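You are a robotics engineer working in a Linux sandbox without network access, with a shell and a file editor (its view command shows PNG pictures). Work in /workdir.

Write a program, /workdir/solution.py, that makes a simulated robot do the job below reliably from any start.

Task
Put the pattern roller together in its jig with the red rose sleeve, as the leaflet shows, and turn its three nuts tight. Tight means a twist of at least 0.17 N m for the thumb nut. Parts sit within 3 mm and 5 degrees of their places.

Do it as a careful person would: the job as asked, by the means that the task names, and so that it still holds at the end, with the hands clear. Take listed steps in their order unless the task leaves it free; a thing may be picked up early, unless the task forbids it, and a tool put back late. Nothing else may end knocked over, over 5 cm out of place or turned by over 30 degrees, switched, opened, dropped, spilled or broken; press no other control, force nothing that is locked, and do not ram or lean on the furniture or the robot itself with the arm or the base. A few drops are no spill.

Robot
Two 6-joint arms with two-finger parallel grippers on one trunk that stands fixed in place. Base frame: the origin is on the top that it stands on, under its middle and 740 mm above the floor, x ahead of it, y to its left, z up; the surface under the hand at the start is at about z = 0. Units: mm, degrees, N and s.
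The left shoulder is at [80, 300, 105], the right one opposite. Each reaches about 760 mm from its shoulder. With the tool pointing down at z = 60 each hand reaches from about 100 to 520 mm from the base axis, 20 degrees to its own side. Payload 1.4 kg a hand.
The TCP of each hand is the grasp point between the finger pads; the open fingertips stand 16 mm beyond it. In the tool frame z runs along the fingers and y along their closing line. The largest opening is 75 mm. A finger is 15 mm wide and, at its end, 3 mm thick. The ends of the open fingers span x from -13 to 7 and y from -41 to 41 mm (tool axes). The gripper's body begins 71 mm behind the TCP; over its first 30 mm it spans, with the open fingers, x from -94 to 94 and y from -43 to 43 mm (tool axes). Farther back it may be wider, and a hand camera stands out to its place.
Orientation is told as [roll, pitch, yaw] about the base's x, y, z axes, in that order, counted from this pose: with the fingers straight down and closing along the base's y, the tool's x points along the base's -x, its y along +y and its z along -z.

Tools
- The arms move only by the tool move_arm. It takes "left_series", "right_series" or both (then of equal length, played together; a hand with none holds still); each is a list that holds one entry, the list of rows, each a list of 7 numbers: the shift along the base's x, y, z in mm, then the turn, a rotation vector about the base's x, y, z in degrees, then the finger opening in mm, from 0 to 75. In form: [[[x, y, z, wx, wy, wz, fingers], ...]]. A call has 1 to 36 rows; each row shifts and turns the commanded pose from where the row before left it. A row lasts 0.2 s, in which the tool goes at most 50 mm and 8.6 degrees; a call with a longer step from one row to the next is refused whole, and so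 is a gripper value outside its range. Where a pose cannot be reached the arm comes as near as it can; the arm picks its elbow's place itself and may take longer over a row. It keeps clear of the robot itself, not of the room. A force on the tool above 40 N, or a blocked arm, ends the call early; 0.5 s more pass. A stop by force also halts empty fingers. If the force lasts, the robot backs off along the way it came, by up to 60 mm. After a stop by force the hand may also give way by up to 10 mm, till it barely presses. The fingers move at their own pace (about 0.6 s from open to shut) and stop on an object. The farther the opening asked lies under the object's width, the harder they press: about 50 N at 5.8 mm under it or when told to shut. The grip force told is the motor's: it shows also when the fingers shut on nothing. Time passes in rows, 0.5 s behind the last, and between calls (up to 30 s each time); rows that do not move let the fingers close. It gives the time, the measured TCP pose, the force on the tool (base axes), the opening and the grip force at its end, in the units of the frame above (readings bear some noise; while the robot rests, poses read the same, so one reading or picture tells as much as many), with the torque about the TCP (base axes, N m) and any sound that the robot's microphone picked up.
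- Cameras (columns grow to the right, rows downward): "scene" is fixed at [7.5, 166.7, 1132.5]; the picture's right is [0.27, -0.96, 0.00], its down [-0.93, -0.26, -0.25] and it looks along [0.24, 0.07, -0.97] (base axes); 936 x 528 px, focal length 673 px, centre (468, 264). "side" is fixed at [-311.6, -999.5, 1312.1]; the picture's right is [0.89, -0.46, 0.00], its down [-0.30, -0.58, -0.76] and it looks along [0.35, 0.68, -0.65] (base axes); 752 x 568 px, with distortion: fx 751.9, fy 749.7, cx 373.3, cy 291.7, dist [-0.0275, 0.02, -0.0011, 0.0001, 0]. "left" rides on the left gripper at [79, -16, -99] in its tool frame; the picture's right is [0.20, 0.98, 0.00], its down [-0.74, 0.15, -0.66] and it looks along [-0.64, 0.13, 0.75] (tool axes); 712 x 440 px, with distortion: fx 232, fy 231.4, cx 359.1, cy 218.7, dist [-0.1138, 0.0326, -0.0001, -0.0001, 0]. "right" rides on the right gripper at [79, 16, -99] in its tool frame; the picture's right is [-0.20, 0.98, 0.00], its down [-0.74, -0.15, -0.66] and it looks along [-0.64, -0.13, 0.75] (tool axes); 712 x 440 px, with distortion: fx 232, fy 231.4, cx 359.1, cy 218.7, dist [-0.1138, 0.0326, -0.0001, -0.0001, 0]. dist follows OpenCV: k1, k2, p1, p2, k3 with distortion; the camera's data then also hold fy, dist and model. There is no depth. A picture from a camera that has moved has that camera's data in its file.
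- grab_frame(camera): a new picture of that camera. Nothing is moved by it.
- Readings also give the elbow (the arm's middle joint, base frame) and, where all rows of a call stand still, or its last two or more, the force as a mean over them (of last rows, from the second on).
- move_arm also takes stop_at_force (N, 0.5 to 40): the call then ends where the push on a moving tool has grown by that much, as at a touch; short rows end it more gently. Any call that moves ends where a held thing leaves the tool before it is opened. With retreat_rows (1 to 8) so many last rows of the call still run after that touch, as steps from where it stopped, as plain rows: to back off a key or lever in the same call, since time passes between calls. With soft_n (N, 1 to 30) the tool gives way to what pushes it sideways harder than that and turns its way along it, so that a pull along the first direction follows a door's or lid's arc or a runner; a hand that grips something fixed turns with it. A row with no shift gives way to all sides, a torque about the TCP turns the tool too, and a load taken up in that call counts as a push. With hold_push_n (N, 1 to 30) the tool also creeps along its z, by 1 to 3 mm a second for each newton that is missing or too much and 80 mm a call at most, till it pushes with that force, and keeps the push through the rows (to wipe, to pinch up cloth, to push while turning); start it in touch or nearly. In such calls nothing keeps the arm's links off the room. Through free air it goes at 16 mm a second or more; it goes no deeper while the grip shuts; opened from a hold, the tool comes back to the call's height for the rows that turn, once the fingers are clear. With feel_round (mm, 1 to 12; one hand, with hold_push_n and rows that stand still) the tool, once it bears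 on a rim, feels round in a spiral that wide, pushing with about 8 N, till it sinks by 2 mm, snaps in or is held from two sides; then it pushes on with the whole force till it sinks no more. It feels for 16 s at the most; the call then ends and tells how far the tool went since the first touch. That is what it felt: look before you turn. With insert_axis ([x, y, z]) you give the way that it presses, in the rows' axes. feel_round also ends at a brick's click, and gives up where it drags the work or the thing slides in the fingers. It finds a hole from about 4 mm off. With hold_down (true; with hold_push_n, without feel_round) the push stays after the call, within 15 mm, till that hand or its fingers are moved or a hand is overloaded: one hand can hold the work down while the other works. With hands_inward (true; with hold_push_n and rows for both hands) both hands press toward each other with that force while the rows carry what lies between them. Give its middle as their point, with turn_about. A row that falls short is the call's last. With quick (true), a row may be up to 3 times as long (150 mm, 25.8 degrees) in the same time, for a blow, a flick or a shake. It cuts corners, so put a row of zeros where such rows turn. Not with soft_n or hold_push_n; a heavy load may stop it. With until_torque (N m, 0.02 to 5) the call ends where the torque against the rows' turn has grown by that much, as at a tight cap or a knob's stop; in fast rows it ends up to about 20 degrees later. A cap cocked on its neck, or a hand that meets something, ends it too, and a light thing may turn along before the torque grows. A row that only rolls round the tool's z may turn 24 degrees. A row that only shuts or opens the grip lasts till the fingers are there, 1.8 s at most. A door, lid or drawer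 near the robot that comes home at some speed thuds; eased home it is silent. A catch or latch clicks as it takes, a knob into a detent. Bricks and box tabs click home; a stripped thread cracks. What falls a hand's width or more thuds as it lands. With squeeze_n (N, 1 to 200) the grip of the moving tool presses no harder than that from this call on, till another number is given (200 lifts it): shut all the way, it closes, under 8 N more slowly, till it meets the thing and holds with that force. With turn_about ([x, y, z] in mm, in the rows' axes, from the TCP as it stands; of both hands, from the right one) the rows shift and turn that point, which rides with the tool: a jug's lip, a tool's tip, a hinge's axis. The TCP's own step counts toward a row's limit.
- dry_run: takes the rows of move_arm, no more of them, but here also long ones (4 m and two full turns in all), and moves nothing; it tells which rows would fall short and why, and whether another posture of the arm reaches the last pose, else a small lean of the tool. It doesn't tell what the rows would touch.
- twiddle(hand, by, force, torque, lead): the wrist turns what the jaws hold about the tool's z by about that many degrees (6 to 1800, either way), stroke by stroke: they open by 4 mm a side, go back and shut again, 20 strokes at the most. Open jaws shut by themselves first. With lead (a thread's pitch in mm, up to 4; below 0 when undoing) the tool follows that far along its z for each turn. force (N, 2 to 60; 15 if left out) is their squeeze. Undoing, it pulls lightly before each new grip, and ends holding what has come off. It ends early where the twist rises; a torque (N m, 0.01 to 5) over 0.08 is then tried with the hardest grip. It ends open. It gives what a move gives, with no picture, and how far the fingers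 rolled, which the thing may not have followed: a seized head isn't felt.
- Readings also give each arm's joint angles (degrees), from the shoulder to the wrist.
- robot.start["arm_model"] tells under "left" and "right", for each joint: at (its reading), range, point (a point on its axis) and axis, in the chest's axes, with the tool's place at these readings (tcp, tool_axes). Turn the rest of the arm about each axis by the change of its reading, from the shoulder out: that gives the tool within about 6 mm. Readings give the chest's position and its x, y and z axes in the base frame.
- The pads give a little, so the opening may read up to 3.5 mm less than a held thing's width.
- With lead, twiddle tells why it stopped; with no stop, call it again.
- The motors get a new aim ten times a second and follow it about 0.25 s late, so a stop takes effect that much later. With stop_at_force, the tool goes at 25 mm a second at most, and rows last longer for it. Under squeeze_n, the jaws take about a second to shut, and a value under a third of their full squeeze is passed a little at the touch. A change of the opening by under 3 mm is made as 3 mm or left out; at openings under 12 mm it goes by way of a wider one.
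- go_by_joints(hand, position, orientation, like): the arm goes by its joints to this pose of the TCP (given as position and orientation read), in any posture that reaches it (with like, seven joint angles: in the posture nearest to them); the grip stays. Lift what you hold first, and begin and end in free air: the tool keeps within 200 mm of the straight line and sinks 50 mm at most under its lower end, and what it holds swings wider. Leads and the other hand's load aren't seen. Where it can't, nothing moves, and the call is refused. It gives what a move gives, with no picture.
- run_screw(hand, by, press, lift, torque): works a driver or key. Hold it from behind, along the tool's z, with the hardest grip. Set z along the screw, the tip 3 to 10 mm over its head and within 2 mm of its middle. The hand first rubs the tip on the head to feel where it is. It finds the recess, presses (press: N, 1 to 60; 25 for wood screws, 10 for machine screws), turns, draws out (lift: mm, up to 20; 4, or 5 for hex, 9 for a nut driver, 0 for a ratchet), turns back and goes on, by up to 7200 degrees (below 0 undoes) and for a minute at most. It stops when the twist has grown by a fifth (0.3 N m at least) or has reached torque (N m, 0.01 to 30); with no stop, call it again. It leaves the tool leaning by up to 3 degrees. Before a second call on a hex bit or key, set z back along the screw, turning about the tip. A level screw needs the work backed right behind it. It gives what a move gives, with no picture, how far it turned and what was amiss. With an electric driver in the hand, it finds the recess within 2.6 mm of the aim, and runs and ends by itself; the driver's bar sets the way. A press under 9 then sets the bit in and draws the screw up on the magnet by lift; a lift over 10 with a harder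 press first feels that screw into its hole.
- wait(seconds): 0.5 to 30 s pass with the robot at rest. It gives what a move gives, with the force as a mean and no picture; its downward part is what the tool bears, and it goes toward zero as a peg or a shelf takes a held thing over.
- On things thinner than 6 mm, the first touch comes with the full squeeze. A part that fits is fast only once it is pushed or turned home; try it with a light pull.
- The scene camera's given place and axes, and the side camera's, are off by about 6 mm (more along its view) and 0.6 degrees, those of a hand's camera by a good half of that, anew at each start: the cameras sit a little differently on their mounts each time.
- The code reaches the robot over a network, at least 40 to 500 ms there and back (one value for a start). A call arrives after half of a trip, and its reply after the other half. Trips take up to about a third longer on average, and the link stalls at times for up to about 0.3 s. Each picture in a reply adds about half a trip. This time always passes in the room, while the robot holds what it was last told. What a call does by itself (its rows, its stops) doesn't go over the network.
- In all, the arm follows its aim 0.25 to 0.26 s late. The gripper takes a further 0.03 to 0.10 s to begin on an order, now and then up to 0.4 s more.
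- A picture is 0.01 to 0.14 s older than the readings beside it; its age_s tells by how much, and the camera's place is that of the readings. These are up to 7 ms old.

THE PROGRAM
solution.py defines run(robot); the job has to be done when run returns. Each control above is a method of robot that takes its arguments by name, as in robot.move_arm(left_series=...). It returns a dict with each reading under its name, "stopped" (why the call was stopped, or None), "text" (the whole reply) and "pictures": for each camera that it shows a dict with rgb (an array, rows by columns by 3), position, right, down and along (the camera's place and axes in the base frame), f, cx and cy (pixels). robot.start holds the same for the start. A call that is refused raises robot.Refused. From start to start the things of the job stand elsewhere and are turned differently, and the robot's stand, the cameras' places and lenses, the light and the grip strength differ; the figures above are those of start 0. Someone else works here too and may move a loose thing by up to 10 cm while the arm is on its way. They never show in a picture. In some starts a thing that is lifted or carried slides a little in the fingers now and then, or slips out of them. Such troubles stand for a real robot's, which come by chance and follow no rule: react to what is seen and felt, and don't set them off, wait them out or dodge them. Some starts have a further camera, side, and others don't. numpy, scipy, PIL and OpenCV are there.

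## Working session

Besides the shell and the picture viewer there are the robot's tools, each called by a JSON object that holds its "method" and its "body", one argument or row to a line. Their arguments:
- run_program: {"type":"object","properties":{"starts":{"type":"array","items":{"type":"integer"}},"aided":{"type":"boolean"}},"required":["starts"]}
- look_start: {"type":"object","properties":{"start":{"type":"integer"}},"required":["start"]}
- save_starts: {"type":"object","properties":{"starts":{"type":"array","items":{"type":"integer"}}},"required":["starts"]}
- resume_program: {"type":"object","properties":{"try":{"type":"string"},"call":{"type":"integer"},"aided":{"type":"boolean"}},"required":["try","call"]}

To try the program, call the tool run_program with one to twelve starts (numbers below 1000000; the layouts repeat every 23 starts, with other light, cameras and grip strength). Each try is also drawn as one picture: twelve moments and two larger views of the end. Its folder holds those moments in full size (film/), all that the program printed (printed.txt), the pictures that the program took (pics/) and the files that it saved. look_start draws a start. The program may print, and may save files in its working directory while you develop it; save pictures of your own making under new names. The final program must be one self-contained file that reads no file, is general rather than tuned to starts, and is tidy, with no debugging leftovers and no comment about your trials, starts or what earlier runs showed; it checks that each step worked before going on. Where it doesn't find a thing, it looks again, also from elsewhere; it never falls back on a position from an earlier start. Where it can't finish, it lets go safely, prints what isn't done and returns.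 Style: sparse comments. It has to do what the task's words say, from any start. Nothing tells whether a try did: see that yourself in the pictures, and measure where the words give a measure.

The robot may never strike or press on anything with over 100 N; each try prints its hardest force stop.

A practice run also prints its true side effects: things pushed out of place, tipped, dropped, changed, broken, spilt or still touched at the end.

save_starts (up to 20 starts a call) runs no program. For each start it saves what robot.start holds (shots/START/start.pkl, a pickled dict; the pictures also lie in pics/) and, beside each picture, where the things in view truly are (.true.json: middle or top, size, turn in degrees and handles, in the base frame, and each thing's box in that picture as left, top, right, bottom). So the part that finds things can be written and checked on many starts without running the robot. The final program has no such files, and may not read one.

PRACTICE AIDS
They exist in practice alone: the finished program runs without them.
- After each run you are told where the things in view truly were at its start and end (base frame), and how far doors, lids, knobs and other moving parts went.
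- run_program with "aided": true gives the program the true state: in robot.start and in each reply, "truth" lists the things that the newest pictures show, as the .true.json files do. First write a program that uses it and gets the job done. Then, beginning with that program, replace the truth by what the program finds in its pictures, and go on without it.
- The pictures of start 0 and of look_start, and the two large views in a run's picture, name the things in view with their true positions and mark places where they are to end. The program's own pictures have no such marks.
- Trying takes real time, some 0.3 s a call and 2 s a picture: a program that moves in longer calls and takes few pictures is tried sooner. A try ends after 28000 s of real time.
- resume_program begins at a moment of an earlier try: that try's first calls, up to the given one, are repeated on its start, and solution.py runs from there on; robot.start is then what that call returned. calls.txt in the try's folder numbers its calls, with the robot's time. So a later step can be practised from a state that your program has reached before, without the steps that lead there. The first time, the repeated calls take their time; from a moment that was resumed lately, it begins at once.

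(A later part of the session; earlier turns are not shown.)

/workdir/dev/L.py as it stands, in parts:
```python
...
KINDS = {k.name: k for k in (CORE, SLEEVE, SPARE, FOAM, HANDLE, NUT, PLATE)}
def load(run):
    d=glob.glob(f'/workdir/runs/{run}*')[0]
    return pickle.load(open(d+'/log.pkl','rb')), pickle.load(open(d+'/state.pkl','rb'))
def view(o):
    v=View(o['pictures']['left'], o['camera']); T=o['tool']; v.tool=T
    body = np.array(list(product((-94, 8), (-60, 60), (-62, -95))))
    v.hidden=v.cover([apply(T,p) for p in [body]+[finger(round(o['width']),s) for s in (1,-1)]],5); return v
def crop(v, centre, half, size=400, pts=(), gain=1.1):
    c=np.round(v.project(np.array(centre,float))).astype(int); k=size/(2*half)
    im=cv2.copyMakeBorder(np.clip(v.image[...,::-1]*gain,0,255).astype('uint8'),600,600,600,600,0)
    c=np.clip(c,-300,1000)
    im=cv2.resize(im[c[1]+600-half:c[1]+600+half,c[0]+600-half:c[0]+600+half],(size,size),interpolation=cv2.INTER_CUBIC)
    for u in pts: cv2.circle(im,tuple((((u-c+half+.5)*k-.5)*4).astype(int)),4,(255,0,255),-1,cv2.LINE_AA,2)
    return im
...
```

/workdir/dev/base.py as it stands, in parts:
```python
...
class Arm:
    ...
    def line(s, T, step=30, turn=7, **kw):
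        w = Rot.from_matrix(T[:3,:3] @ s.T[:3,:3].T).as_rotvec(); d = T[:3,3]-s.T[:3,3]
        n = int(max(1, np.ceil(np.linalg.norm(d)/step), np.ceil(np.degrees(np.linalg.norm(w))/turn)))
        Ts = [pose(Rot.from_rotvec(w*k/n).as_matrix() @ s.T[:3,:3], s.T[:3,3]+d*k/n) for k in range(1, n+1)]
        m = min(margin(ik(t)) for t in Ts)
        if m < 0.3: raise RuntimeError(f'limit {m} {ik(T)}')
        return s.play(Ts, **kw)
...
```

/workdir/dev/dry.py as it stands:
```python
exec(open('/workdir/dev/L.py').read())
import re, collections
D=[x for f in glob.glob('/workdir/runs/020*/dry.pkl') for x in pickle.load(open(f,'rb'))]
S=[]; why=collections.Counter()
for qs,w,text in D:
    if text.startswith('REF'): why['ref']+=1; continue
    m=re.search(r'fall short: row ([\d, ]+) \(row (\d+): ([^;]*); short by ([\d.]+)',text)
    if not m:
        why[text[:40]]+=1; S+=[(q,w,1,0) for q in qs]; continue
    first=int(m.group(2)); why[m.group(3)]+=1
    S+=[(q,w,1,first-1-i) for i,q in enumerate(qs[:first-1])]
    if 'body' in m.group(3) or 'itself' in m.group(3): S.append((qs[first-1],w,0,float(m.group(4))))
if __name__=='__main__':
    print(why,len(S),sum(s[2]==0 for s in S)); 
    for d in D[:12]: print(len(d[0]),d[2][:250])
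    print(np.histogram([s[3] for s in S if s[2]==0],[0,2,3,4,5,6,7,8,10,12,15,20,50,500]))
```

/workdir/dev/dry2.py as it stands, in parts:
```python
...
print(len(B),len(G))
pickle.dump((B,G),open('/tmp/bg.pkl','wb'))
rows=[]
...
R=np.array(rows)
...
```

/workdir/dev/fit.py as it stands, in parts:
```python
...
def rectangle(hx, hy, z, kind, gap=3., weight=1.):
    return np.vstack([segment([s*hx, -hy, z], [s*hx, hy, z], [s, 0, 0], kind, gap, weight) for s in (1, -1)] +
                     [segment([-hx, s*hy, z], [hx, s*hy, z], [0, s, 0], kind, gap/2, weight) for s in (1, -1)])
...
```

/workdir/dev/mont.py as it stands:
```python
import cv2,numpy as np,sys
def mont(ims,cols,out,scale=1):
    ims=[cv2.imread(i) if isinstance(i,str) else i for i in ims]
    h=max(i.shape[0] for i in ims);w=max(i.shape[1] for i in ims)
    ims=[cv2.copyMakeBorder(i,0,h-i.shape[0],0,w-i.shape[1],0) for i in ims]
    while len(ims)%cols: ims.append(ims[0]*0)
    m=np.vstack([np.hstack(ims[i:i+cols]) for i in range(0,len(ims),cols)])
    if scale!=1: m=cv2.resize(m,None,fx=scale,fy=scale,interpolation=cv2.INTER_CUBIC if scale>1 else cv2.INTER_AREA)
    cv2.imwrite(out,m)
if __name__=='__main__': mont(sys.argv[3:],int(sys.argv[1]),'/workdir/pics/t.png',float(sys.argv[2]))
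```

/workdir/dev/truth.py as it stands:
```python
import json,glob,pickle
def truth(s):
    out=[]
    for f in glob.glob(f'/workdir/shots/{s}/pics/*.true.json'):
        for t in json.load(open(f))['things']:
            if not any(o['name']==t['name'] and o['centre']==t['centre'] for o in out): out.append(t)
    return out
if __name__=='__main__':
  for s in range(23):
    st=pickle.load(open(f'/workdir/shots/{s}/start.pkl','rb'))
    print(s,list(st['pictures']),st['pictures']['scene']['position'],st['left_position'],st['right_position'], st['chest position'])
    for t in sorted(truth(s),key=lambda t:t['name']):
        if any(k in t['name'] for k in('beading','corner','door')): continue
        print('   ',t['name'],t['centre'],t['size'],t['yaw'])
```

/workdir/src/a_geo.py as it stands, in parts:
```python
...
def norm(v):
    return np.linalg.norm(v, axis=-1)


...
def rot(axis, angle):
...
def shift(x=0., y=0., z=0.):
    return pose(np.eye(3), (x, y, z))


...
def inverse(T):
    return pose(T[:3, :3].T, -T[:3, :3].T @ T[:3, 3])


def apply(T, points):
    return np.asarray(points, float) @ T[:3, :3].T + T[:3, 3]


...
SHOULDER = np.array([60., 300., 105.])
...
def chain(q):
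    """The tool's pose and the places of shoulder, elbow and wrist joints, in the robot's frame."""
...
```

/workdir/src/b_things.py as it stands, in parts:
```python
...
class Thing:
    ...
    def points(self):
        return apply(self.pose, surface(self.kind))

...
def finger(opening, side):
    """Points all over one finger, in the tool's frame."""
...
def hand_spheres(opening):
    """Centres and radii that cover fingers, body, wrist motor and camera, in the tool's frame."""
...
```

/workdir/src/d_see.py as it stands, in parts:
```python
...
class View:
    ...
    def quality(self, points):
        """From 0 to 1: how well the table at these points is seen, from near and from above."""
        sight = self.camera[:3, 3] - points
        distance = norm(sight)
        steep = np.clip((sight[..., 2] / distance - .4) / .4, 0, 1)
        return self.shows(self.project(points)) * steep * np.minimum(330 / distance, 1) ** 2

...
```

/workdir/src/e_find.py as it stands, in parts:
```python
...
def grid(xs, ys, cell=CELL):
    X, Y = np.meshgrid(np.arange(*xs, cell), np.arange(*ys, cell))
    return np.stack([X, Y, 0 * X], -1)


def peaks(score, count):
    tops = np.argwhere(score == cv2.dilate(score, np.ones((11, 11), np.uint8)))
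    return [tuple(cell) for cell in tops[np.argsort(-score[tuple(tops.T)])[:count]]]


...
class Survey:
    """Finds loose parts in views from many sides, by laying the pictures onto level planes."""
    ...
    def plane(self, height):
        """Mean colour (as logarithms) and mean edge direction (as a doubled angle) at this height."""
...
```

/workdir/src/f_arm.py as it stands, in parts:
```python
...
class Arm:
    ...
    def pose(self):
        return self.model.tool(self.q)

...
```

```bash
cd /workdir; cat >> dev/dry2.py <<'E'
g=R[:,:4].min(1)
Q=np.array([q for q,w in B])
im=np.full((900,1200,3),255,np.uint8)
for k,(x,lo,hi,name) in enumerate([(Q[:,0],-130,90,'q1'),(Q[:,1],-70,60,'q2'),(Q[:,2],60,180,'q3'),(Q[:,3],-20,90,'q4'),(Q[:,4],20,160,'q5'),(Q[:,5],-120,120,'q6'),(R[:,9],20,80,'w'),(R[:,-1],0,200,'z')]):
    ox,oy=k%3*400,k//3*300; cv2.rectangle(im,(ox,oy),(ox+399,oy+299),(0,0,0)); cv2.putText(im,f'{name} {lo}..{hi}',(ox+5,oy+20),0,.6,(0,0,0))
    for a,b,c in zip(x,g,R[:,4]): cv2.circle(im,(int(ox+(a-lo)/(hi-lo)*400),int(oy+300-b*2.7)),2,[(255,0,0),(0,150,0),(0,0,255),(0,0,0)][int(c)],-1)
cv2.imwrite('/tmp/s.png',im)
E
python3 dev/dry2.py >/dev/null
```

```text
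(no output)
```

View /tmp/s.png

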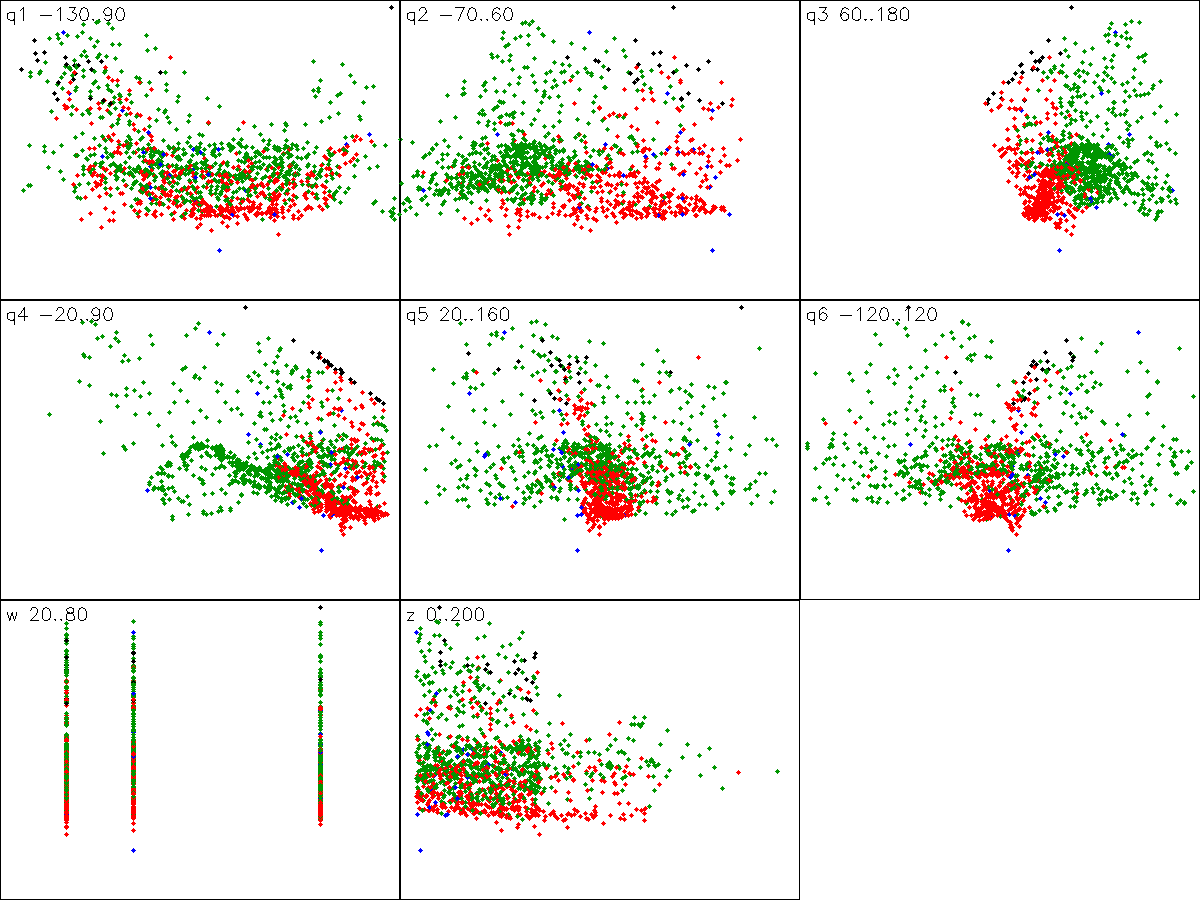

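```bash
cd /workdir; cat > dev/dry3.py <<'E'
exec(open('/workdir/dev/L.py').read())
from scipy.optimize import least_squares
B,G=pickle.load(open('/tmp/bg.pkl','rb'))
def prep(S):
    out=[]
    for q,w in S:
        T,_=chain(q); tur=pose(rot('z',-q[0]),SHOULDER); up=tur@shift(20)@pose(rot('y',q[1]))
        out.append([shift(-60,-300,0)@T,inverse(tur)@T,inverse(up)@T])
    return np.array(out)
def pts(w):
    f=np.vstack([finger(round(w),s) for s in (1,-1)]); H=hand_spheres(round(w)); n=len(f)
    g=np.r_[np.zeros(n),np.ones(10),np.ones(20)*2,np.ones(3)*3,4,5,6,7].astype(int)
    keep=np.r_[np.flatnonzero((np.abs(f[:,1])>w/2+1)&((f[:,0]==7)|(np.r_[True,True,np.diff(f[::2,2]).repeat(2)!=0]))),np.arange(n,len(H))]
    return H[keep],g[keep]
FB=prep(B); HB=np.array([pts(w)[0] for q,w in B]); grp=pts(40)[1]
print(HB.shape)
def box(P,c,h):
    b=np.abs(P-c)-h; return norm(np.maximum(b,0))+np.minimum(b.max(-1),0)
def cyl(P,c,r,hz):
    b=np.stack([norm(P[...,:2]-c[:2])-r,np.abs(P[...,2]-c[2])-hz],-1); return norm(np.maximum(b,0))+np.minimum(b.max(-1),0)
def gaps(x,F,H):
    H=H.copy(); H[...,3]+=np.r_[0,x[18:25]][grp]; H[:,-4,:3]+=x[25:28]
    P=np.einsum('nkij,npj->nkpi',F[:,:,:3,:3],H[...,:3])+F[:,:,None,:3,3]
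    d=np.stack([box(P[:,0],np.array([x[0],0,0]),x[1:4]), box(P[:,1],np.array([x[4],0,x[5]]),x[6:9]), box(P[:,2],np.array([x[9],0,0]),x[10:13]),
       box(P[:,2],np.array([0,0,130]),np.r_[x[13:15],130]), box(P[:,0],np.array([0,0,0]),x[15:18])],1)-H[:,None,:,3]
    return d
x0=np.array([0,45,108,60, 10,-20,45,45,45, 0,42,45,42, 30,30, 45,108,25, 0,0,0,0,0,0,0, 0,0,0.])
def res(x): return np.r_[gaps(x,FB,HB).min((1,2)),(x-x0)*.15]
r=least_squares(res,x0,loss='soft_l1',f_scale=2,diff_step=None,max_nfev=40); x=r.x
print(x.round(1)); d=gaps(x,FB,HB); e=d.min((1,2)); print(np.percentile(e,[0,1,5,25,50,75,95,99,100]))
k=d.min(2).argmin(1); g=grp[d.min(1).argmin(1)]
for i in range(5):
    for j in range(8):
        s=e[(k==i)&(g==j)]
        if len(s)>3: print(i,j,len(s),np.percentile(s,[0,10,50,90,100]))
pickle.dump(x,open('/tmp/x.pkl','wb'))
E
time python3 dev/dry3.py
```

```text
(1303, 73, 4)
[ 15.6  23.8 105.1  68.6   7.8  -9.1  42.8  35.5  49.3   6.2  48.2  14.3  34.   40.4  20.  147.5 235.4   1.5  -5.   -9.6 -23.4  -3.2  -8.   -3.4 -12.   -4.   -1.3  -5.8]
[-21.82 -14.07  -9.05  -2.3   -0.19   2.55   9.17  15.79  23.55]
0 0 176 [-21.82 -11.    -0.8   11.39  23.55]
0 1 30 [-20.64 -10.25  -0.55   8.98  13.38]
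0 4 54 [-13.14  -7.44   1.97  11.95  15.81]
0 5 16 [-14.07 -13.15  -0.51   9.87  11.04]
0 6 12 [-17.16 -12.75  -4.67   6.21   9.75]
1 0 32 [-8.64 -3.49 -0.25  3.77  4.32]
1 1 32 [-12.74  -5.23   2.01   7.6    9.44]
1 2 6 [0.28 0.3  3.32 7.32 7.78]
1 4 101 [-10.94  -5.3   -0.21   3.69   7.6 ]
1 5 7 [-5.12 -3.23  0.21  2.12  3.41]
1 6 14 [-9.1  -5.88 -2.17  1.99  4.15]
2 0 126 [-10.02  -6.44  -1.22   5.63  17.66]
2 1 99 [-14.53  -8.79   0.02   6.71  14.32]
2 2 39 [-7.27 -2.89  0.34  5.82  8.44]
2 4 154 [-6.85 -3.88 -0.02  2.91  5.95]
2 5 16 [-4.66 -2.77 -0.1   3.72  5.93]
2 6 37 [-4.02 -1.79  0.93  5.77 12.51]
3 4 147 [-5.24 -3.45 -0.18  4.09 16.1 ]
4 0 177 [-1.48 -1.3  -0.12  6.08 19.42]
4 1 12 [-2.32 -2.01 -0.26  1.76  1.99]
4 2 10 [-4.13 -3.61 -2.15  0.97  1.15]
4 4 4 [-14.06 -13.41 -11.48  -9.02  -8.15]
real	1m3.724s
user	1m3.842s
sys	0m2.836s
```

```bash
cd /workdir; cat > dev/dry4.py <<'E'
exec(open('/workdir/dev/dry3.py').read().split("x0=")[0])
# points of the hand's surface nearest to the base, over all free poses: the carved-out shape of the base
FG=prep(B+G[::2]); HG=np.array([pts(w)[0] for q,w in B+G[::2]])
ims=[]
for k,sel in ((0,grp==0),(0,grp==4)):
  P=(np.einsum('nij,npj->npi',FG[:,k,:3,:3],HG[:,sel,:3])+FG[:,k,None,:3,3]).reshape(-1,3)
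  for lo,hi in ((-10,10),(10,30),(30,55),(55,80)) if sel.sum()>1 else ((20,50),(50,75),(75,100),(100,130)):
    im=np.full((480,300,3),255,np.uint8); s=P[(P[:,2]>lo)&(P[:,2]<hi)]
    for x in range(-50,200,50): cv2.line(im,(int(x*1.2+60),0),(int(x*1.2+60),480),(200,200,255))
    for y in range(-200,201,50): cv2.line(im,(0,int(240-y*1.2)),(300,int(240-y*1.2)),(200,200,255))
    for p in s: cv2.circle(im,(int(p[0]*1.2+60),int(240-p[1]*1.2)),1,(0,0,0),-1)
    cv2.putText(im,f'{lo}..{hi}',(5,20),0,.6,(0,0,255)); ims.append(im)
cv2.imwrite('/tmp/s.png',np.vstack([np.hstack(ims[:4]),np.hstack(ims[4:])]))
E
python3 dev/dry4.py
```

```text
(1303, 73, 4)
```

View /tmp/s.png

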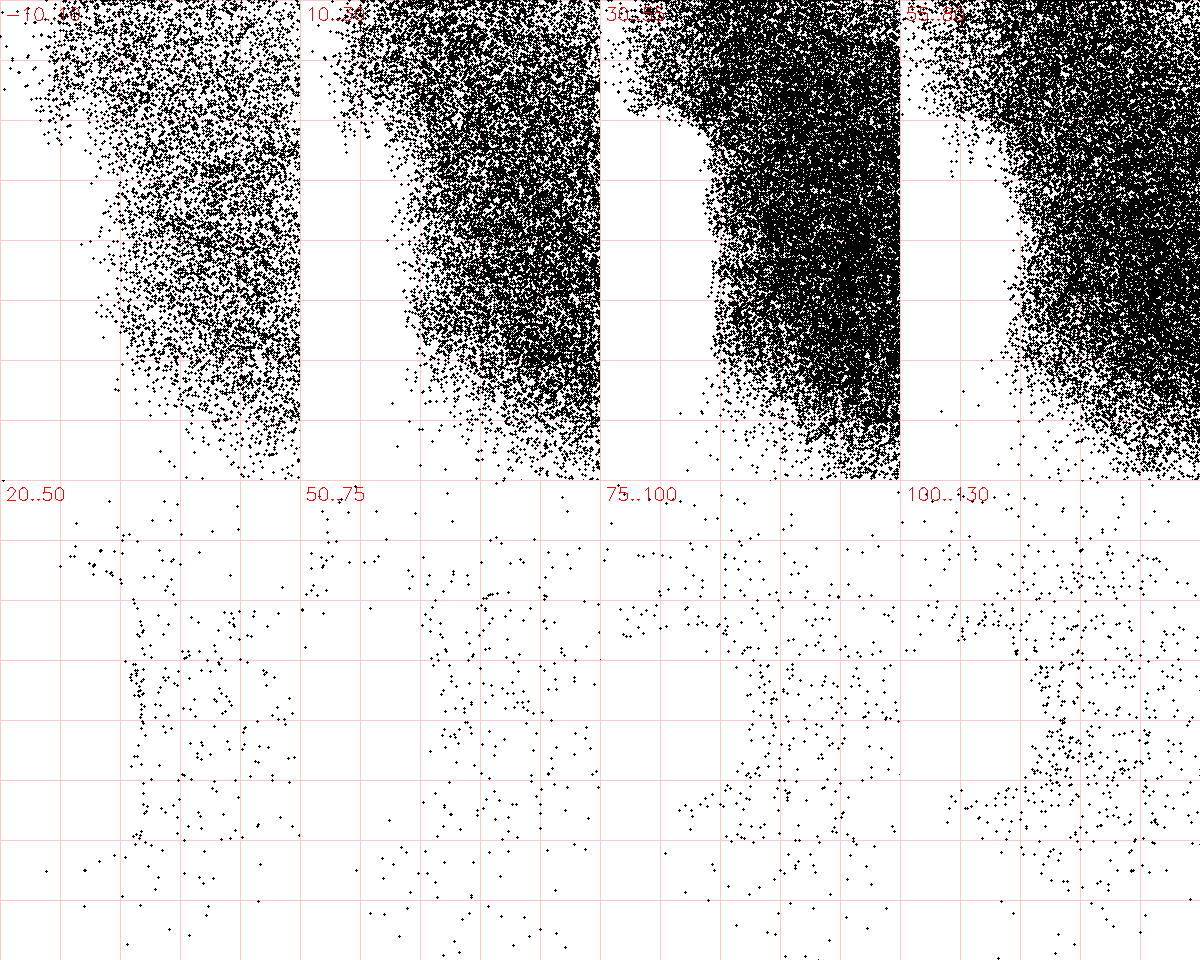

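```bash
cd /workdir; cat > dev/dry5.py <<'E'
exec(open('/workdir/dev/dry3.py').read().split("def gaps")[0])
low=np.array([(apply(F[0],H[:,:3])[:,2]-H[:,3]).min() for F,H in zip(FB,HB)]); ok=low>1
FB,HB=FB[ok],HB[ok]; W=np.array([w for q,w in B])[ok]
P=np.einsum('nkij,npj->nkpi',FB[:,:,:3,:3],HB[...,:3])+FB[:,:,None,:3,3]
def gaps(x):
    return np.stack([box(P[:,0],np.zeros(3),x[0:3]), box(P[:,1],np.array([x[3],0,x[4]]),x[5:8]), box(P[:,2],np.array([0,0,130]),np.r_[x[8:10],130+x[10]])],1)-HB[:,None,:,3]
x0=np.array([38,102,67, 8,-9,42,35,45, 36,20,30.])
r=least_squares(lambda x: np.r_[gaps(x).min((1,2)),(x-x0)*.1],x0,loss='soft_l1',f_scale=3,max_nfev=40); x=r.x
print(x.round(1)); d=gaps(x); e=d.min((1,2)); print(len(e),np.percentile(e,[0,1,5,25,50,75,95,99,100]))
k=d.min(2).argmin(1); g=grp[d.min(1).argmin(1)]
for i in range(3):
    for j in range(8):
        s=e[(k==i)&(g==j)]
        if len(s)>3: print(i,j,len(s),np.percentile(s,[0,10,50,90,100]), [np.median(e[(k==i)&(g==j)&(W==w)]).round(1) for w in (30,40,68)])
E
time python3 dev/dry5.py 2>&1 | grep -v Warn
```

```text
(1303, 73, 4)
[ 42.2 106.3  69.1   8.2   0.2  42.2  31.1  39.5  43.6  11.1  34.3]
1032 [-18.96 -14.9  -11.98  -4.78   0.1    3.83  11.76  15.8   22.32]
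0 0 172 [-15.32  -7.22   0.83  11.27  22.32] [np.float64(6.1), np.float64(2.4), np.float64(-2.2)]
0 1 38 [-17.65 -11.89   1.21  14.03  20.59] [np.float64(2.9), np.float64(2.4), np.float64(-8.8)]
0 4 41 [-18.63 -14.42  -5.21   1.61   7.1 ] [np.float64(-7.5), np.float64(-4.7), np.float64(-4.3)]
0 5 48 [-15.32  -9.86  -1.11   6.59   7.85] [np.float64(-2.7), np.float64(0.3), np.float64(0.0)]
1 0 25 [-3.4  -2.25  1.74  8.36 20.21] [np.float64(2.9), np.float64(1.2), np.float64(3.8)]
1 1 49 [-10.04  -5.25   2.7   11.93  15.86] [np.float64(7.4), np.float64(5.7), np.float64(-0.3)]
1 2 13 [-8.43 -7.71 -1.35  1.19  5.27] [np.float64(-1.3), np.float64(0.6), np.float64(-5.7)]
1 4 99 [-10.83  -7.5   -0.74   4.41  12.45] [np.float64(-0.8), np.float64(-0.9), np.float64(-0.6)]
1 5 22 [-9.02 -8.44 -1.3   2.73  4.9 ] [np.float64(-0.3), np.float64(-2.6), np.float64(-1.1)]
1 6 14 [-10.12  -8.38  -1.58   2.62   3.52] [np.float64(-0.1), np.float64(-2.0), np.float64(-1.9)]
2 0 68 [-2.71 -1.37  3.31 14.97 15.96] [np.float64(3.8), np.float64(5.3), np.float64(0.3)]
2 1 91 [-13.69  -8.48   0.42  10.41  15.24] [np.float64(6.6), np.float64(3.9), np.float64(-4.2)]
2 2 29 [-11.41  -7.65  -1.5    2.33   3.34] [np.float64(-1.9), np.float64(-1.8), np.float64(-1.5)]
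2 4 280 [-15.15 -12.05  -1.42   5.23  12.82] [np.float64(0.2), np.float64(-0.3), np.float64(-2.7)]
2 5 19 [-2.93 -2.17 -0.21  1.96  5.63] [np.float64(-0.8), np.float64(0.4), np.float64(0.1)]
2 6 16 [-4.   -1.12  1.5   2.48  3.26] [np.float64(2.0), np.float64(0.8), np.float64(0.3)]
2 7 4 [-12.75 -11.09  -6.84  -5.43  -4.99] [np.float64(-5.0), np.float64(-12.8), np.float64(-6.8)]
real	0m5.458s
user	0m8.276s
sys	0m0.044s
```

```bash
cd /workdir; cat > dev/dry6.py <<'E'
exec(open('/workdir/dev/dry3.py').read().split("def gaps")[0])
low=np.array([(apply(F[0],H[:,:3])[:,2]-H[:,3]).min() for F,H in zip(FB,HB)]); ok=low>-2
FB=FB[ok]; W=np.array([w for q,w in B])[ok]
R_,t_=FB[:,:,:3,:3],FB[:,:,None,:3,3]
pairs=np.array([[0,40,10,6],[-5,45,-20,12],[-5,55,-60,15],[-80,55,-65,15],[-42,45,-65,20],[-5,30,-90,12]],float)
single=np.array([[79,-16,-99,19],[85,5,-99,10],[70,-35,-99,10],[68,-14,-120,17],[45,-10,-130,16],[-44,0,-120,35],[-44,0,-170,35]],float)
def hand(x):
    p=x[14:14+pairs.size].reshape(-1,4); return np.vstack([p,p*[1,-1,1,1],x[14+pairs.size:].reshape(-1,4)])
def gaps(x):
    H=hand(x); P=np.einsum('nkij,pj->nkpi',R_,H[:,:3])+t_
    return np.stack([box(P[:,0],np.zeros(3),x[0:3]), box(P[:,1],np.array([x[3],0,x[4]]),x[5:8]), box(P[:,2],np.array([0,0,130]),np.r_[x[8:10],130]), box(P[:,2],np.array([x[10],0,0]),np.r_[x[11:14]])],1)-H[:,3]
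x0=np.r_[38,102,67, 8,-9,42,35,45, 30,25, 0,35,35,35,pairs.ravel(),single.ravel()]
x=x0
for soft in (3,1.,.3):
    def res(x):
        d=gaps(x).reshape(len(FB),-1); m=d.min(1); return np.r_[m-soft*np.log(np.exp(-(d-m[:,None])/soft).sum(1)),(x-x0)*.1]
    x=least_squares(res,x,loss='soft_l1',f_scale=2,max_nfev=25).x
print(x[:14].round(1)); print(hand(x).round(0)); d=gaps(x); e=d.min((1,2)); print(len(e),np.percentile(e,[0,1,5,25,50,75,95,99,100]))
k=d.min(2).argmin(1); g=d.min(1).argmin(1)
for i in range(4):
    for j in range(len(hand(x))):
        s=e[(k==i)&(g==j)]
        if len(s)>8: print(i,j,len(s),np.percentile(s,[0,10,50,90,100]))
print([np.median(e[W==w]).round(1) for w in (30,40,68)])
pickle.dump(x,open('/tmp/x.pkl','wb'))
E
time python3 dev/dry6.py 2>&1 | grep -v Warn
```

```text
(1303, 73, 4)
[ 10.2  77.9  41.3  -9.5 -15.7  24.5  22.   18.7  -0.1   5.3   9.7   2.7   7.2  14.6]
[[   1.   38.   11.   38.]
 [   2.   51.  -34.   40.]
 [  -3.   54.  -62.   43.]
 [ -88.   67.  -57.   31.]
 [ -42.   18.  -56.   78.]
 [  18.   75. -107.    2.]
 [   1.  -38.   11.   38.]
 [   2.  -51.  -34.   40.]
 [  -3.  -54.  -62.   43.]
 [ -88.  -67.  -57.   31.]
 [ -42.  -18.  -56.   78.]
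 [  18.  -75. -107.    2.]
 [  89.  -18. -105.   46.]
 [  96.   35.  -97.    0.]
 [  95.  -61.  -57.    3.]
 [  76.  -15. -116.   47.]
 [  71.  -24. -136.   29.]
 [ -32.    5. -126.   52.]
 [ -44.    0. -170.   35.]]
1090 [-15.77  -9.7   -4.27  -1.53   0.05   1.48   4.35   7.53  10.3 ]
0 0 121 [-15.77  -5.77  -0.57   3.33   6.22]
0 1 31 [-4.38 -2.52  0.51  4.03  4.7 ]
0 4 15 [-8.99 -2.84 -0.12  2.73  5.5 ]
0 6 48 [-9.55 -2.06  0.57  3.73  6.29]
0 7 14 [-4.16 -2.47  0.15  3.42  5.18]
0 10 12 [-2.64 -1.54  2.04  4.16  4.45]
0 12 60 [-15.23  -7.48  -0.15   3.42   8.02]
0 15 19 [-13.07  -9.55   0.11   3.18   3.95]
1 2 10 [-4.63 -1.73  0.28  2.    2.79]
1 12 22 [-3.08 -2.1   0.42  2.14  3.13]
1 14 18 [-6.66 -3.85 -0.88  1.58  5.29]
1 15 16 [-10.8   -4.13  -0.61   2.08   2.59]
2 12 145 [-5.54 -2.6  -0.06  4.58  9.1 ]
2 14 13 [-1.62 -1.08  0.57  3.76  4.5 ]
3 0 28 [-2.53 -2.23  0.15  3.53  4.32]
3 1 30 [-5.13 -4.08 -1.14  0.79  2.6 ]
3 2 79 [-3.68 -2.41 -0.26  1.66  5.57]
3 4 21 [-4.32 -2.65  0.08  2.77  4.2 ]
3 6 14 [-3.5  -2.33  0.14  3.35  4.11]
3 7 29 [-3.61 -3.16  0.15  3.53  7.33]
3 8 40 [-3.41 -1.76  0.65  2.42  3.69]
3 10 16 [-4.04 -2.98 -0.23  1.18  1.85]
3 12 158 [-3.81 -2.18  0.05  3.15 10.3 ]
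3 14 21 [-2.31 -1.99  0.33  5.11  6.62]
3 15 34 [-2.52 -1.05  0.52  1.75  2.36]
3 16 9 [-1.08 -0.89 -0.08  0.88  0.89]
[np.float64(0.1), np.float64(0.0), np.float64(0.0)]
real	0m53.239s
user	0m57.842s
sys	0m2.248s
```

```bash
cd /workdir; python3 - <<'E'
exec(open('/workdir/dev/L.py').read())
for run,ns,name in (('019_start38',(84,85,86),'wooden core'),('019_start38',(291,292,293,294,295,296),'thumb nut'),('019_start28',(374,375,376,377,378,379,380),'thumb nut')):
  L,_=load(run); jig=np.array([t for t in L[0]['truth'] if t['name']=='roller frame'][0]['centre'][:2]+[0])
  for o in L:
    if o['n'] in ns:
        print(o['n'],o['call'],o.get('time'),np.array(o.get('left_position',jig))-jig,o.get('left_orientation'),[((np.array(t['centre'])-jig).tolist(),t['tilt']) for t in o.get('truth',[]) if t['name']==name], [l for l in o['text'].split('\n') if 'ound' in l or 'thud' in l or 'held' in l])
        if o['call']=='move_arm' and o['stopped']: print(np.array(o['kw']['left_series'][0])[:14,:6].round(0).astype(int).tolist())
for n in range(23):
    T=truth(n); jig=np.array([t for t in T if t['name']=='roller frame'][0]['centre'][:2]+[0.])
    print([( (np.array(t['centre'])-jig).round().tolist(),round(t['yaw'])) for t in T if t['name']=='roller leaflet'],end='')
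print([t for t in truth(0) if t['name']=='roller leaflet'])
E
grep -l 'held thing' runs/*/out.txt
```

```text
84 grab_frame None [0. 0. 0.] None [([57.0, 138.0, 103.0], 0)] []
85 move_arm 129.7 [  4.6  61.9 241.6] [-1.0, -18.6, 16.2] [([0.0, 67.0, 67.0], 0)] ['heard: thud', 'stopped in row 12 (left hand): the held thing left the tool; the commanded pose is now the measured one']
[[1, 1, 21, 1, -2, 0], [0, 0, 21, 1, -2, 0], [-1, -1, 21, 1, -2, 0], [-2, -1, 21, 1, -2, 0], [-3, -2, 21, 1, -2, 0], [-4, -3, 20, 1, -2, 0], [0, 0, 0, 0, 0, 0], [-10, -18, -7, -2, 4, -4], [-11, -17, -5, -2, 4, -4], [-12, -17, -4, -2, 4, -4], [-13, -16, -3, -2, 4, -4], [0, 0, 0, 0, 0, 0]]
86 move_arm 130.8 [  4.5  62.  241.5] [-1.0, -18.6, 16.3] [([0.0, 67.0, 67.0], 0)] []
291 grab_frame None [0. 0. 0.] None [([-91.0, -92.0, 7.0], 0), ([-30.0, -242.0, 7.0], 0), ([-219.0, 224.0, 44.0], 1)] []
292 move_arm 394.5 [-147.   195.4  146.5] [-6.7, -8.6, 72.6] [([-91.0, -92.0, 7.0], 0), ([-30.0, -242.0, 7.0], 0), ([-126.0, 269.0, 7.0], 0)] ['heard: thud', 'stopped in row 6 (left hand): the held thing left the tool; the commanded pose is now the measured one']
[[14, -1, 17, 2, -2, -2], [13, -3, 17, 2, -2, -2], [13, -4, 18, 2, -2, -2], [12, -6, 18, 2, -2, -2], [12, -8, 18, 2, -2, -2], [11, -9, 17, 1, -2, -2], [10, -11, 17, 1, -2, -2], [8, -12, 17, 1, -2, -2], [0, 0, 0, 0, 0, 0], [20, -11, -2, -3, 1, 3], [19, -12, -2, -3, 1, 3], [18, -13, -2, -2, 2, 3], [18, -14, -3, -2, 2, 3], [17, -16, -3, -2, 2, 3]]
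293 move_arm 395.7 [-146.6  195.2  146.4] [-6.7, -8.6, 72.6] [([-91.0, -92.0, 7.0], 0), ([-30.0, -242.0, 7.0], 0), ([-126.0, 269.0, 7.0], 0)] []
294 move_arm 397.3 [-184.1  234.1  198.2] [5.8, -19.7, 70.7] [([-91.0, -92.0, 7.0], 0), ([-30.0, -242.0, 7.0], 0), ([-126.0, 269.0, 7.0], 0)] []
295 move_arm 398.6 [-185.1  233.7  198.7] [5.8, -19.7, 70.6] [([-91.0, -92.0, 7.0], 0), ([-30.0, -242.0, 7.0], 0), ([-126.0, 269.0, 7.0], 0)] []
296 move_arm 401.6 [-91.7  50.2 195.6] [-16.9, -2.1, 60.5] [([-91.0, -92.0, 7.0], 0), ([-30.0, -242.0, 7.0], 0), ([-126.0, 269.0, 7.0], 0)] []
374 grab_frame None [0. 0. 0.] None [([-1.0, 67.0, 140.0], 0), ([142.0, -15.0, 7.0], 0), ([96.0, -36.0, 43.0], 0)] []
375 move_arm 437.9 [ 85.1 -40.9 184. ] [-10.9, -14.8, 41.7] [([-1.0, 67.0, 140.0], 0), ([142.0, -15.0, 7.0], 0), ([183.0, -51.0, 12.0], 147)] ['heard: thud', 'stopped in row 7 (left hand): the held thing left the tool; the commanded pose is now the measured one']
[[1, 0, 22, 1, -3, 0], [0, -1, 21, 1, -3, 0], [-2, -1, 21, 1, -3, 0], [-3, -1, 21, 1, -3, 0], [-4, -2, 21, 1, -3, 0], [-5, -2, 21, 1, -3, 0], [0, 0, 0, 0, 0, 0], [-16, 14, -3, 1, 3, -3], [-17, 13, -2, 0, 3, -3], [-17, 12, -1, 0, 3, -3], [-17, 11, 0, 0, 3, -3], [-17, 10, 1, -1, 3, -3], [0, 0, 0, 0, 0, 0]]
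376 move_arm 439.1 [ 85.2 -40.8 183.8] [-10.9, -14.7, 41.7] [([-1.0, 67.0, 140.0], 0), ([142.0, -15.0, 7.0], 0), ([183.0, -51.0, 12.0], 147)] []
377 move_arm 440.4 [ 60.6 -65.1 243.1] [-13.1, -25.3, 29.9] [([-1.0, 67.0, 140.0], 0), ([142.0, -15.0, 7.0], 0), ([183.0, -51.0, 12.0], 147)] []
378 move_arm 441.8 [ 60.4 -65.6 243.4] [-13.0, -25.3, 29.7] [([-1.0, 67.0, 140.0], 0), ([142.0, -15.0, 7.0], 0), ([183.0, -51.0, 12.0], 147)] []
379 move_arm 445.1 [ 101.8 -173.   197. ] [-6.6, 19.7, 89.6] [([-1.0, 67.0, 140.0], 0), ([142.0, -15.0, 7.0], 0), ([183.0, -51.0, 12.0], 147)] []
380 grab_frame None [0. 0. 0.] None [([-1.0, 67.0, 140.0], 0), ([142.0, -15.0, 7.0], 0), ([183.0, -51.0, 12.0], 147)] []
[([275.0, -17.0, 133.0], -92)][][][([273.0, 27.0, 133.0], -88)][([282.0, 13.0, 133.0], -90)][([289.0, 0.0, 133.0], -90)][][([277.0, 36.0, 133.0], -93)][][][([277.0, 19.0, 133.0], -89)][][([280.0, -23.0, 133.0], -92)][([285.0, 15.0, 133.0], -89)][([289.0, 0.0, 133.0], -90)][([289.0, 0.0, 133.0], -90)][][([275.0, -47.0, 133.0], -91)][([287.0, 15.0, 133.0], -90)][([286.0, 74.0, 133.0], -90)][([275.0, 12.0, 133.0], -89)][][([270.0, 28.0, 133.0], -91)][{'name': 'roller leaflet', 'centre': [600.0, 333.0, 133.0], 'size': [420.0, 193.0, 265.0], 'yaw': -92.0, 'tilt': 0, 'foot_top_z': [0.0, 265.0], 'box': [388, 147, 517, 329]}]
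runs/019_start28/out.txt
runs/019_start38/out.txt
```

```bash
cd /workdir; cat > dev/dry7.py <<'E'
src=open('/workdir/dev/dry6.py').read()
src=src.replace("pairs=np.array([[0,40,10,6],[-5,45,-20,12],[-5,55,-60,15],[-80,55,-65,15],[-42,45,-65,20],[-5,30,-90,12]],float)","pairs=np.array([[1,38,11,38],[2,51,-34,40],[-3,54,-62,43],[-88,67,-57,31],[-42,18,-56,78]],float)")
a=src.index('single=np'); b=src.index('\n',a)
src=src[:a]+"single=np.array([[89,-18,-105,46],[76,-15,-116,47],[80,-40,-75,25],[-32,5,-126,52]],float)"+src[b:]
src=src.replace("x0=np.r_[38,102,67, 8,-9,42,35,45, 30,25, 0,35,35,35,","x0=np.r_[10,78,41,-9.5,-16,24.5,22,19,1,5,10,3,7,15,").replace("(3,1.,.3)","(1.,.3)")
exec(src)
E
time python3 dev/dry7.py 2>&1 | grep -v Warn | head -19
```

```text
(1303, 73, 4)
[  8.8  77.   41.1 -10.2 -13.5  23.8  21.   14.5  -1.5   4.4   9.    2.4   5.8  13.2]
[[   1.   38.   10.   40.]
 [   1.   49.  -34.   43.]
 [  -4.   53.  -62.   46.]
 [ -88.   67.  -57.   32.]
 [ -42.   18.  -57.   80.]
 [   1.  -38.   10.   40.]
 [   1.  -49.  -34.   43.]
 [  -4.  -53.  -62.   46.]
 [ -88.  -67.  -57.   32.]
 [ -42.  -18.  -57.   80.]
 [  87.  -18. -105.   48.]
 [  74.  -15. -116.   50.]
 [  95.  -61.  -57.    4.]
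 [ -31.    5. -126.   53.]]
1090 [-16.18 -10.15  -4.36  -1.52   0.01   1.46   4.45   7.68  10.17]
0 0 126 [-15.52  -5.98  -0.47   3.48   8.37]
0 1 30 [-3.92 -2.4   0.82  3.77  4.43]
real	0m22.651s
user	0m26.635s
sys	0m0.874s
```

```bash
cd /workdir; cat dev/fake.py dev/sub.py dev/d2.py dev/mont.py; python3 - <<'E'
exec(open('/workdir/dev/L.py').read())
L,_=load('019_start28'); V=[view(o) for o in L if o.get('tag')=='look' and 376<o['n']<402]
c=np.array([183,-51,12.]); V=sorted(V,key=lambda v:-v.quality(c))[:8]
print([(v.quality(c).round(2),norm(v.camera[:3,3]-c).round()) for v in V])
cv2.imwrite('/tmp/s.png',np.vstack([np.hstack([crop(v,c,30,300) for v in V[k:k+4]]) for k in (0,4)]))
E
```

```text
"""Kinematic stand-in for the robot (no pictures worth anything), to catch bugs and endless loops offline."""
import pickle, sys, json, numpy as np, faulthandler
sys.path.insert(0, '/workdir/dev')
from truth import truth
from scipy.spatial.transform import Rotation as R
class Fake:
    class Refused(Exception): pass
    def __init__(s, n):
        s.start = pickle.load(open(f'/workdir/shots/{n}/start.pkl', 'rb')); s.start['truth'] = s.truth = truth(n); s.start['text'] = ''; s.start.setdefault('stopped', None)
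        s.p = np.array(s.start['left_position']); s.R = R.from_euler('xyz', s.start['left_orientation'], degrees=True); s.w = 75; s.t = 0
        pic = s.start['pictures']['left']; s.m = {k: s.R.inv().apply(pic[k] - (s.p if k == 'position' else 0)) for k in ('position', 'right', 'down', 'along')}
    def move_arm(s, left_series, **kw):
        assert 1 <= len(left_series[0]) <= 36
        for r in left_series[0]:
            assert np.linalg.norm(r[:3]) <= 50 and np.linalg.norm(r[3:6]) <= 8.6
            s.p = s.p + r[:3]; s.R = R.from_rotvec(r[3:6], degrees=True) * s.R; s.w = max(r[6], 30); s.t += .2
        return dict(s.start, left_position=s.p, left_orientation=s.R.as_euler('xyz', degrees=True), left_grip_width=s.w, time=s.t, pictures={})
    def dry_run(s, **kw): return dict(text="")
    def grab_frame(s, camera):
        pic = dict(s.start['pictures'][camera])
        if camera == 'left': pic.update({k: s.R.apply(v) + (s.p if k == 'position' else 0) for k, v in s.m.items()})
        return dict(pictures={camera: pic}, truth=s.truth)
if __name__ == '__main__':
    faulthandler.dump_traceback_later(int(sys.argv[2]), exit=True)
    g = {'__name__': 'solution'}; import types; m = types.ModuleType('solution'); sys.modules['solution'] = m
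    exec(compile(open('/workdir/solution.py').read(), 'solution.py', 'exec'), m.__dict__); m.run(Fake(int(sys.argv[1])))
def sub(f,a,b):
    f='/workdir/src/'+f; s=open(f).read(); assert s.count(a)==1,(f,a,s.count(a)); open(f,'w').write(s.replace(a,b))
exec(open('/workdir/dev/L.py').read())
import time
log=[]; say=lambda *a: log.append(' '.join(map(str,a)))
for d in sorted(glob.glob('/workdir/runs/017*')):
  V0,things,S=survey(d)
  for V in (V0,V0[10:]+V0[3:9:3]):
    t0=time.time(); log.clear(); s=Survey(V,[]); miss=s.find(KIT); out=[]
    for t in s.things:
        k,c,yaw,tilt=min((x for x in things if x[0] is t.kind),key=lambda x:norm(x[1]-t.middle)); e=norm(c-t.middle)
        out.append(f'{e:.0f}'+(f'({wrap(bearing(t.pose[:,0])-yaw-90):.0f})' if k is PLATE else f'[{lean(t.pose):.0f}]' if lean(t.pose)>1 else ''))
    print(d[-7:],len(V),' '.join(out),[k.name for k in miss],round(time.time()-t0,1),[l[9:] for l in log if 'holes' in l])
    if len(sys.argv)>1 and d.endswith('start'+sys.argv[1]): print('\n'.join(log))
import cv2,numpy as np,sys
def mont(ims,cols,out,scale=1):
    ims=[cv2.imread(i) if isinstance(i,str) else i for i in ims]
    h=max(i.shape[0] for i in ims);w=max(i.shape[1] for i in ims)
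    ims=[cv2.copyMakeBorder(i,0,h-i.shape[0],0,w-i.shape[1],0) for i in ims]
    while len(ims)%cols: ims.append(ims[0]*0)
    m=np.vstack([np.hstack(ims[i:i+cols]) for i in range(0,len(ims),cols)])
    if scale!=1: m=cv2.resize(m,None,fx=scale,fy=scale,interpolation=cv2.INTER_CUBIC if scale>1 else cv2.INTER_AREA)
    cv2.imwrite(out,m)
if __name__=='__main__': mont(sys.argv[3:],int(sys.argv[1]),'/workdir/pics/t.png',float(sys.argv[2]))
[(np.float64(0.57), np.float64(436.0)), (np.float64(0.54), np.float64(442.0)), (np.float64(0.41), np.float64(474.0)), (np.float64(0.0), np.float64(355.0)), (np.float64(0.0), np.float64(468.0)), (np.float64(0.0), np.float64(373.0)), (np.float64(0.0), np.float64(411.0)), (np.float64(0.0), np.float64(480.0))]
```

View /tmp/s.png

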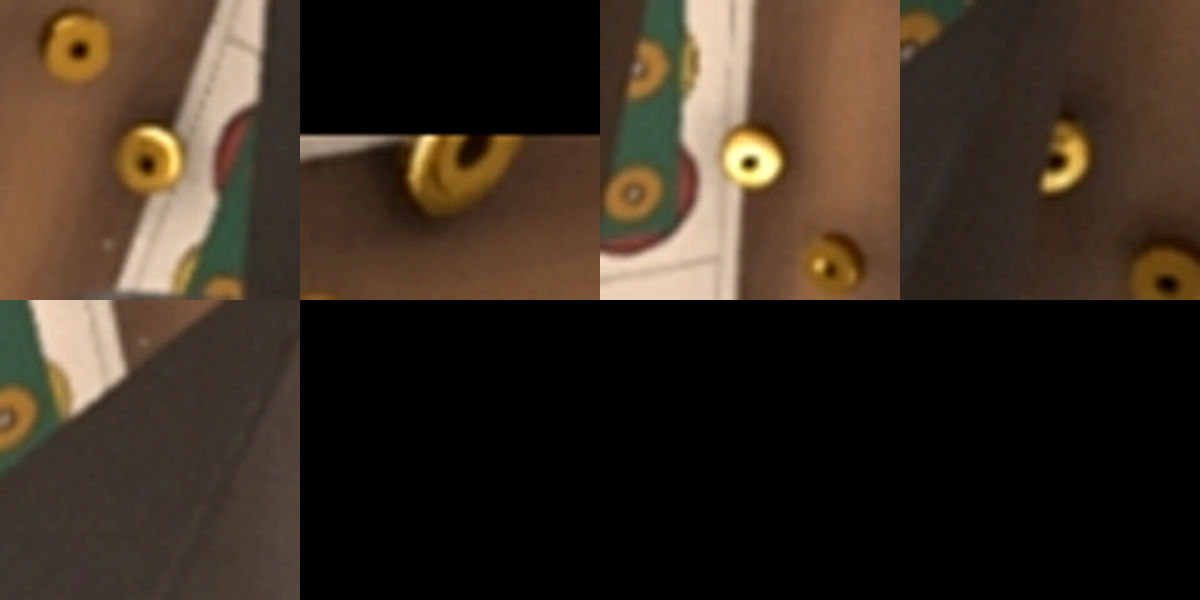

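```bash
cd /workdir; cat > dev/S.py <<'E'
exec(open('/workdir/dev/L.py').read())
def surveys(run):
    """Groups of consecutive looks with the fingers wide open and nothing held, with the truth at that time."""
    L=pickle.load(open(glob.glob(f'/workdir/runs/{run}')[0]+'/log.pkl','rb')); jig=np.array([t for t in L[0]['truth'] if t['name']=='roller frame'][0]['centre'][:2]+[0.])
    out=[]; cur=[]
    for o in L+[dict(tag='look',width=0)]:
        if o.get('tag')!='look': continue
        if o['width']>72 and 'held' not in o: cur.append(o)
        else:
            if len(cur)>=4:
                tr={}
                for x in cur:
                    for t in x.get('truth',[]):
                        if t['name'] in KINDS: tr[(t['name'],)+tuple(np.round(np.array(t['centre'])/8))]=(KINDS[t['name']],np.array(t['centre'])-jig,t['yaw'],t['tilt'])
                out.append((cur,list(tr.values())))
            cur=[]
    return out
E
cat > /tmp/a.py <<'E'
exec(open('/workdir/dev/S.py').read())
WORK_AREA=(-330,204),(-400,390)
ims=[]
for run in ('019_start28','019_start38','019_start45'):
  for cur,tr in surveys(run)[-1:]:
    for part in [cur[k:k+12] for k in range(0,len(cur),12)][:2]:
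      V=[view(o) for o in part]; s=Survey(V,[]); col,_=s.plane(7)
      y=-(hue(col)[...,1]).astype(np.float32); r=norm(grid((-24,25),(-24,25))); k=(r<9)/(r<9).sum()-((r>16)&(r<24))/((r>16)&(r<24)).sum()
      sc=cv2.filter2D(y,-1,k); print(run,len(V),[(s.points[c][:2].astype(int).tolist(),round(float(sc[c]),2)) for c in peaks(sc,9)],[t[1].tolist() for t in tr if t[0] is NUT])
      ims.append(np.vstack([np.clip(np.exp(col)[::-1,:,::-1]*1.3,0,255).astype('uint8'),np.repeat(np.clip(sc[::-1]*500+60,0,255).astype('uint8')[...,None],3,2)]))
cv2.imwrite('/tmp/s.png',np.hstack(ims))
E
python3 /tmp/a.py
```

```text
019_start28 8 [([184, -54], 0.73), ([8, -34], 0.3), ([-6, -358], 0.3), ([4, -58], 0.28), ([-94, -362], 0.28), ([-94, -304], 0.28), ([-6, -306], 0.28), ([122, -298], 0.25), ([60, -298], 0.25)] [[-1.0, 67.0, 140.0], [-1.0, 16.0, 140.0], [183.0, -51.0, 12.0]]
019_start38 8 [([-90, -94], 0.39), ([-8, -358], 0.29), ([124, -300], 0.29), ([62, -298], 0.29), ([-8, -306], 0.28), ([-92, -304], 0.28), ([62, -362], 0.27), ([-92, -362], 0.27), ([124, -360], 0.27)] [[-91.0, -92.0, 7.0], [0.0, 66.0, 140.0], [0.0, 16.0, 140.0]]
019_start45 12 [([202, -52], 0.38), ([-62, -84], 0.33), ([202, 146], 0.28), ([-8, -358], 0.28), ([-94, -362], 0.28), ([-94, -304], 0.28), ([-8, -306], 0.27), ([122, -298], 0.26), ([60, -360], 0.25)] [[-1.0, 15.0, 140.0], [-1.0, 66.0, 140.0], [-63.0, -81.0, 7.0]]
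019_start45 12 [([-62, -84], 0.43), ([-6, -304], 0.29), ([-94, -302], 0.29), ([-94, -360], 0.28), ([202, 146], 0.28), ([-6, -358], 0.28), ([60, -360], 0.26), ([118, -360], 0.25), ([122, -298], 0.25)] [[-1.0, 15.0, 140.0], [-1.0, 66.0, 140.0], [-63.0, -81.0, 7.0]]
```

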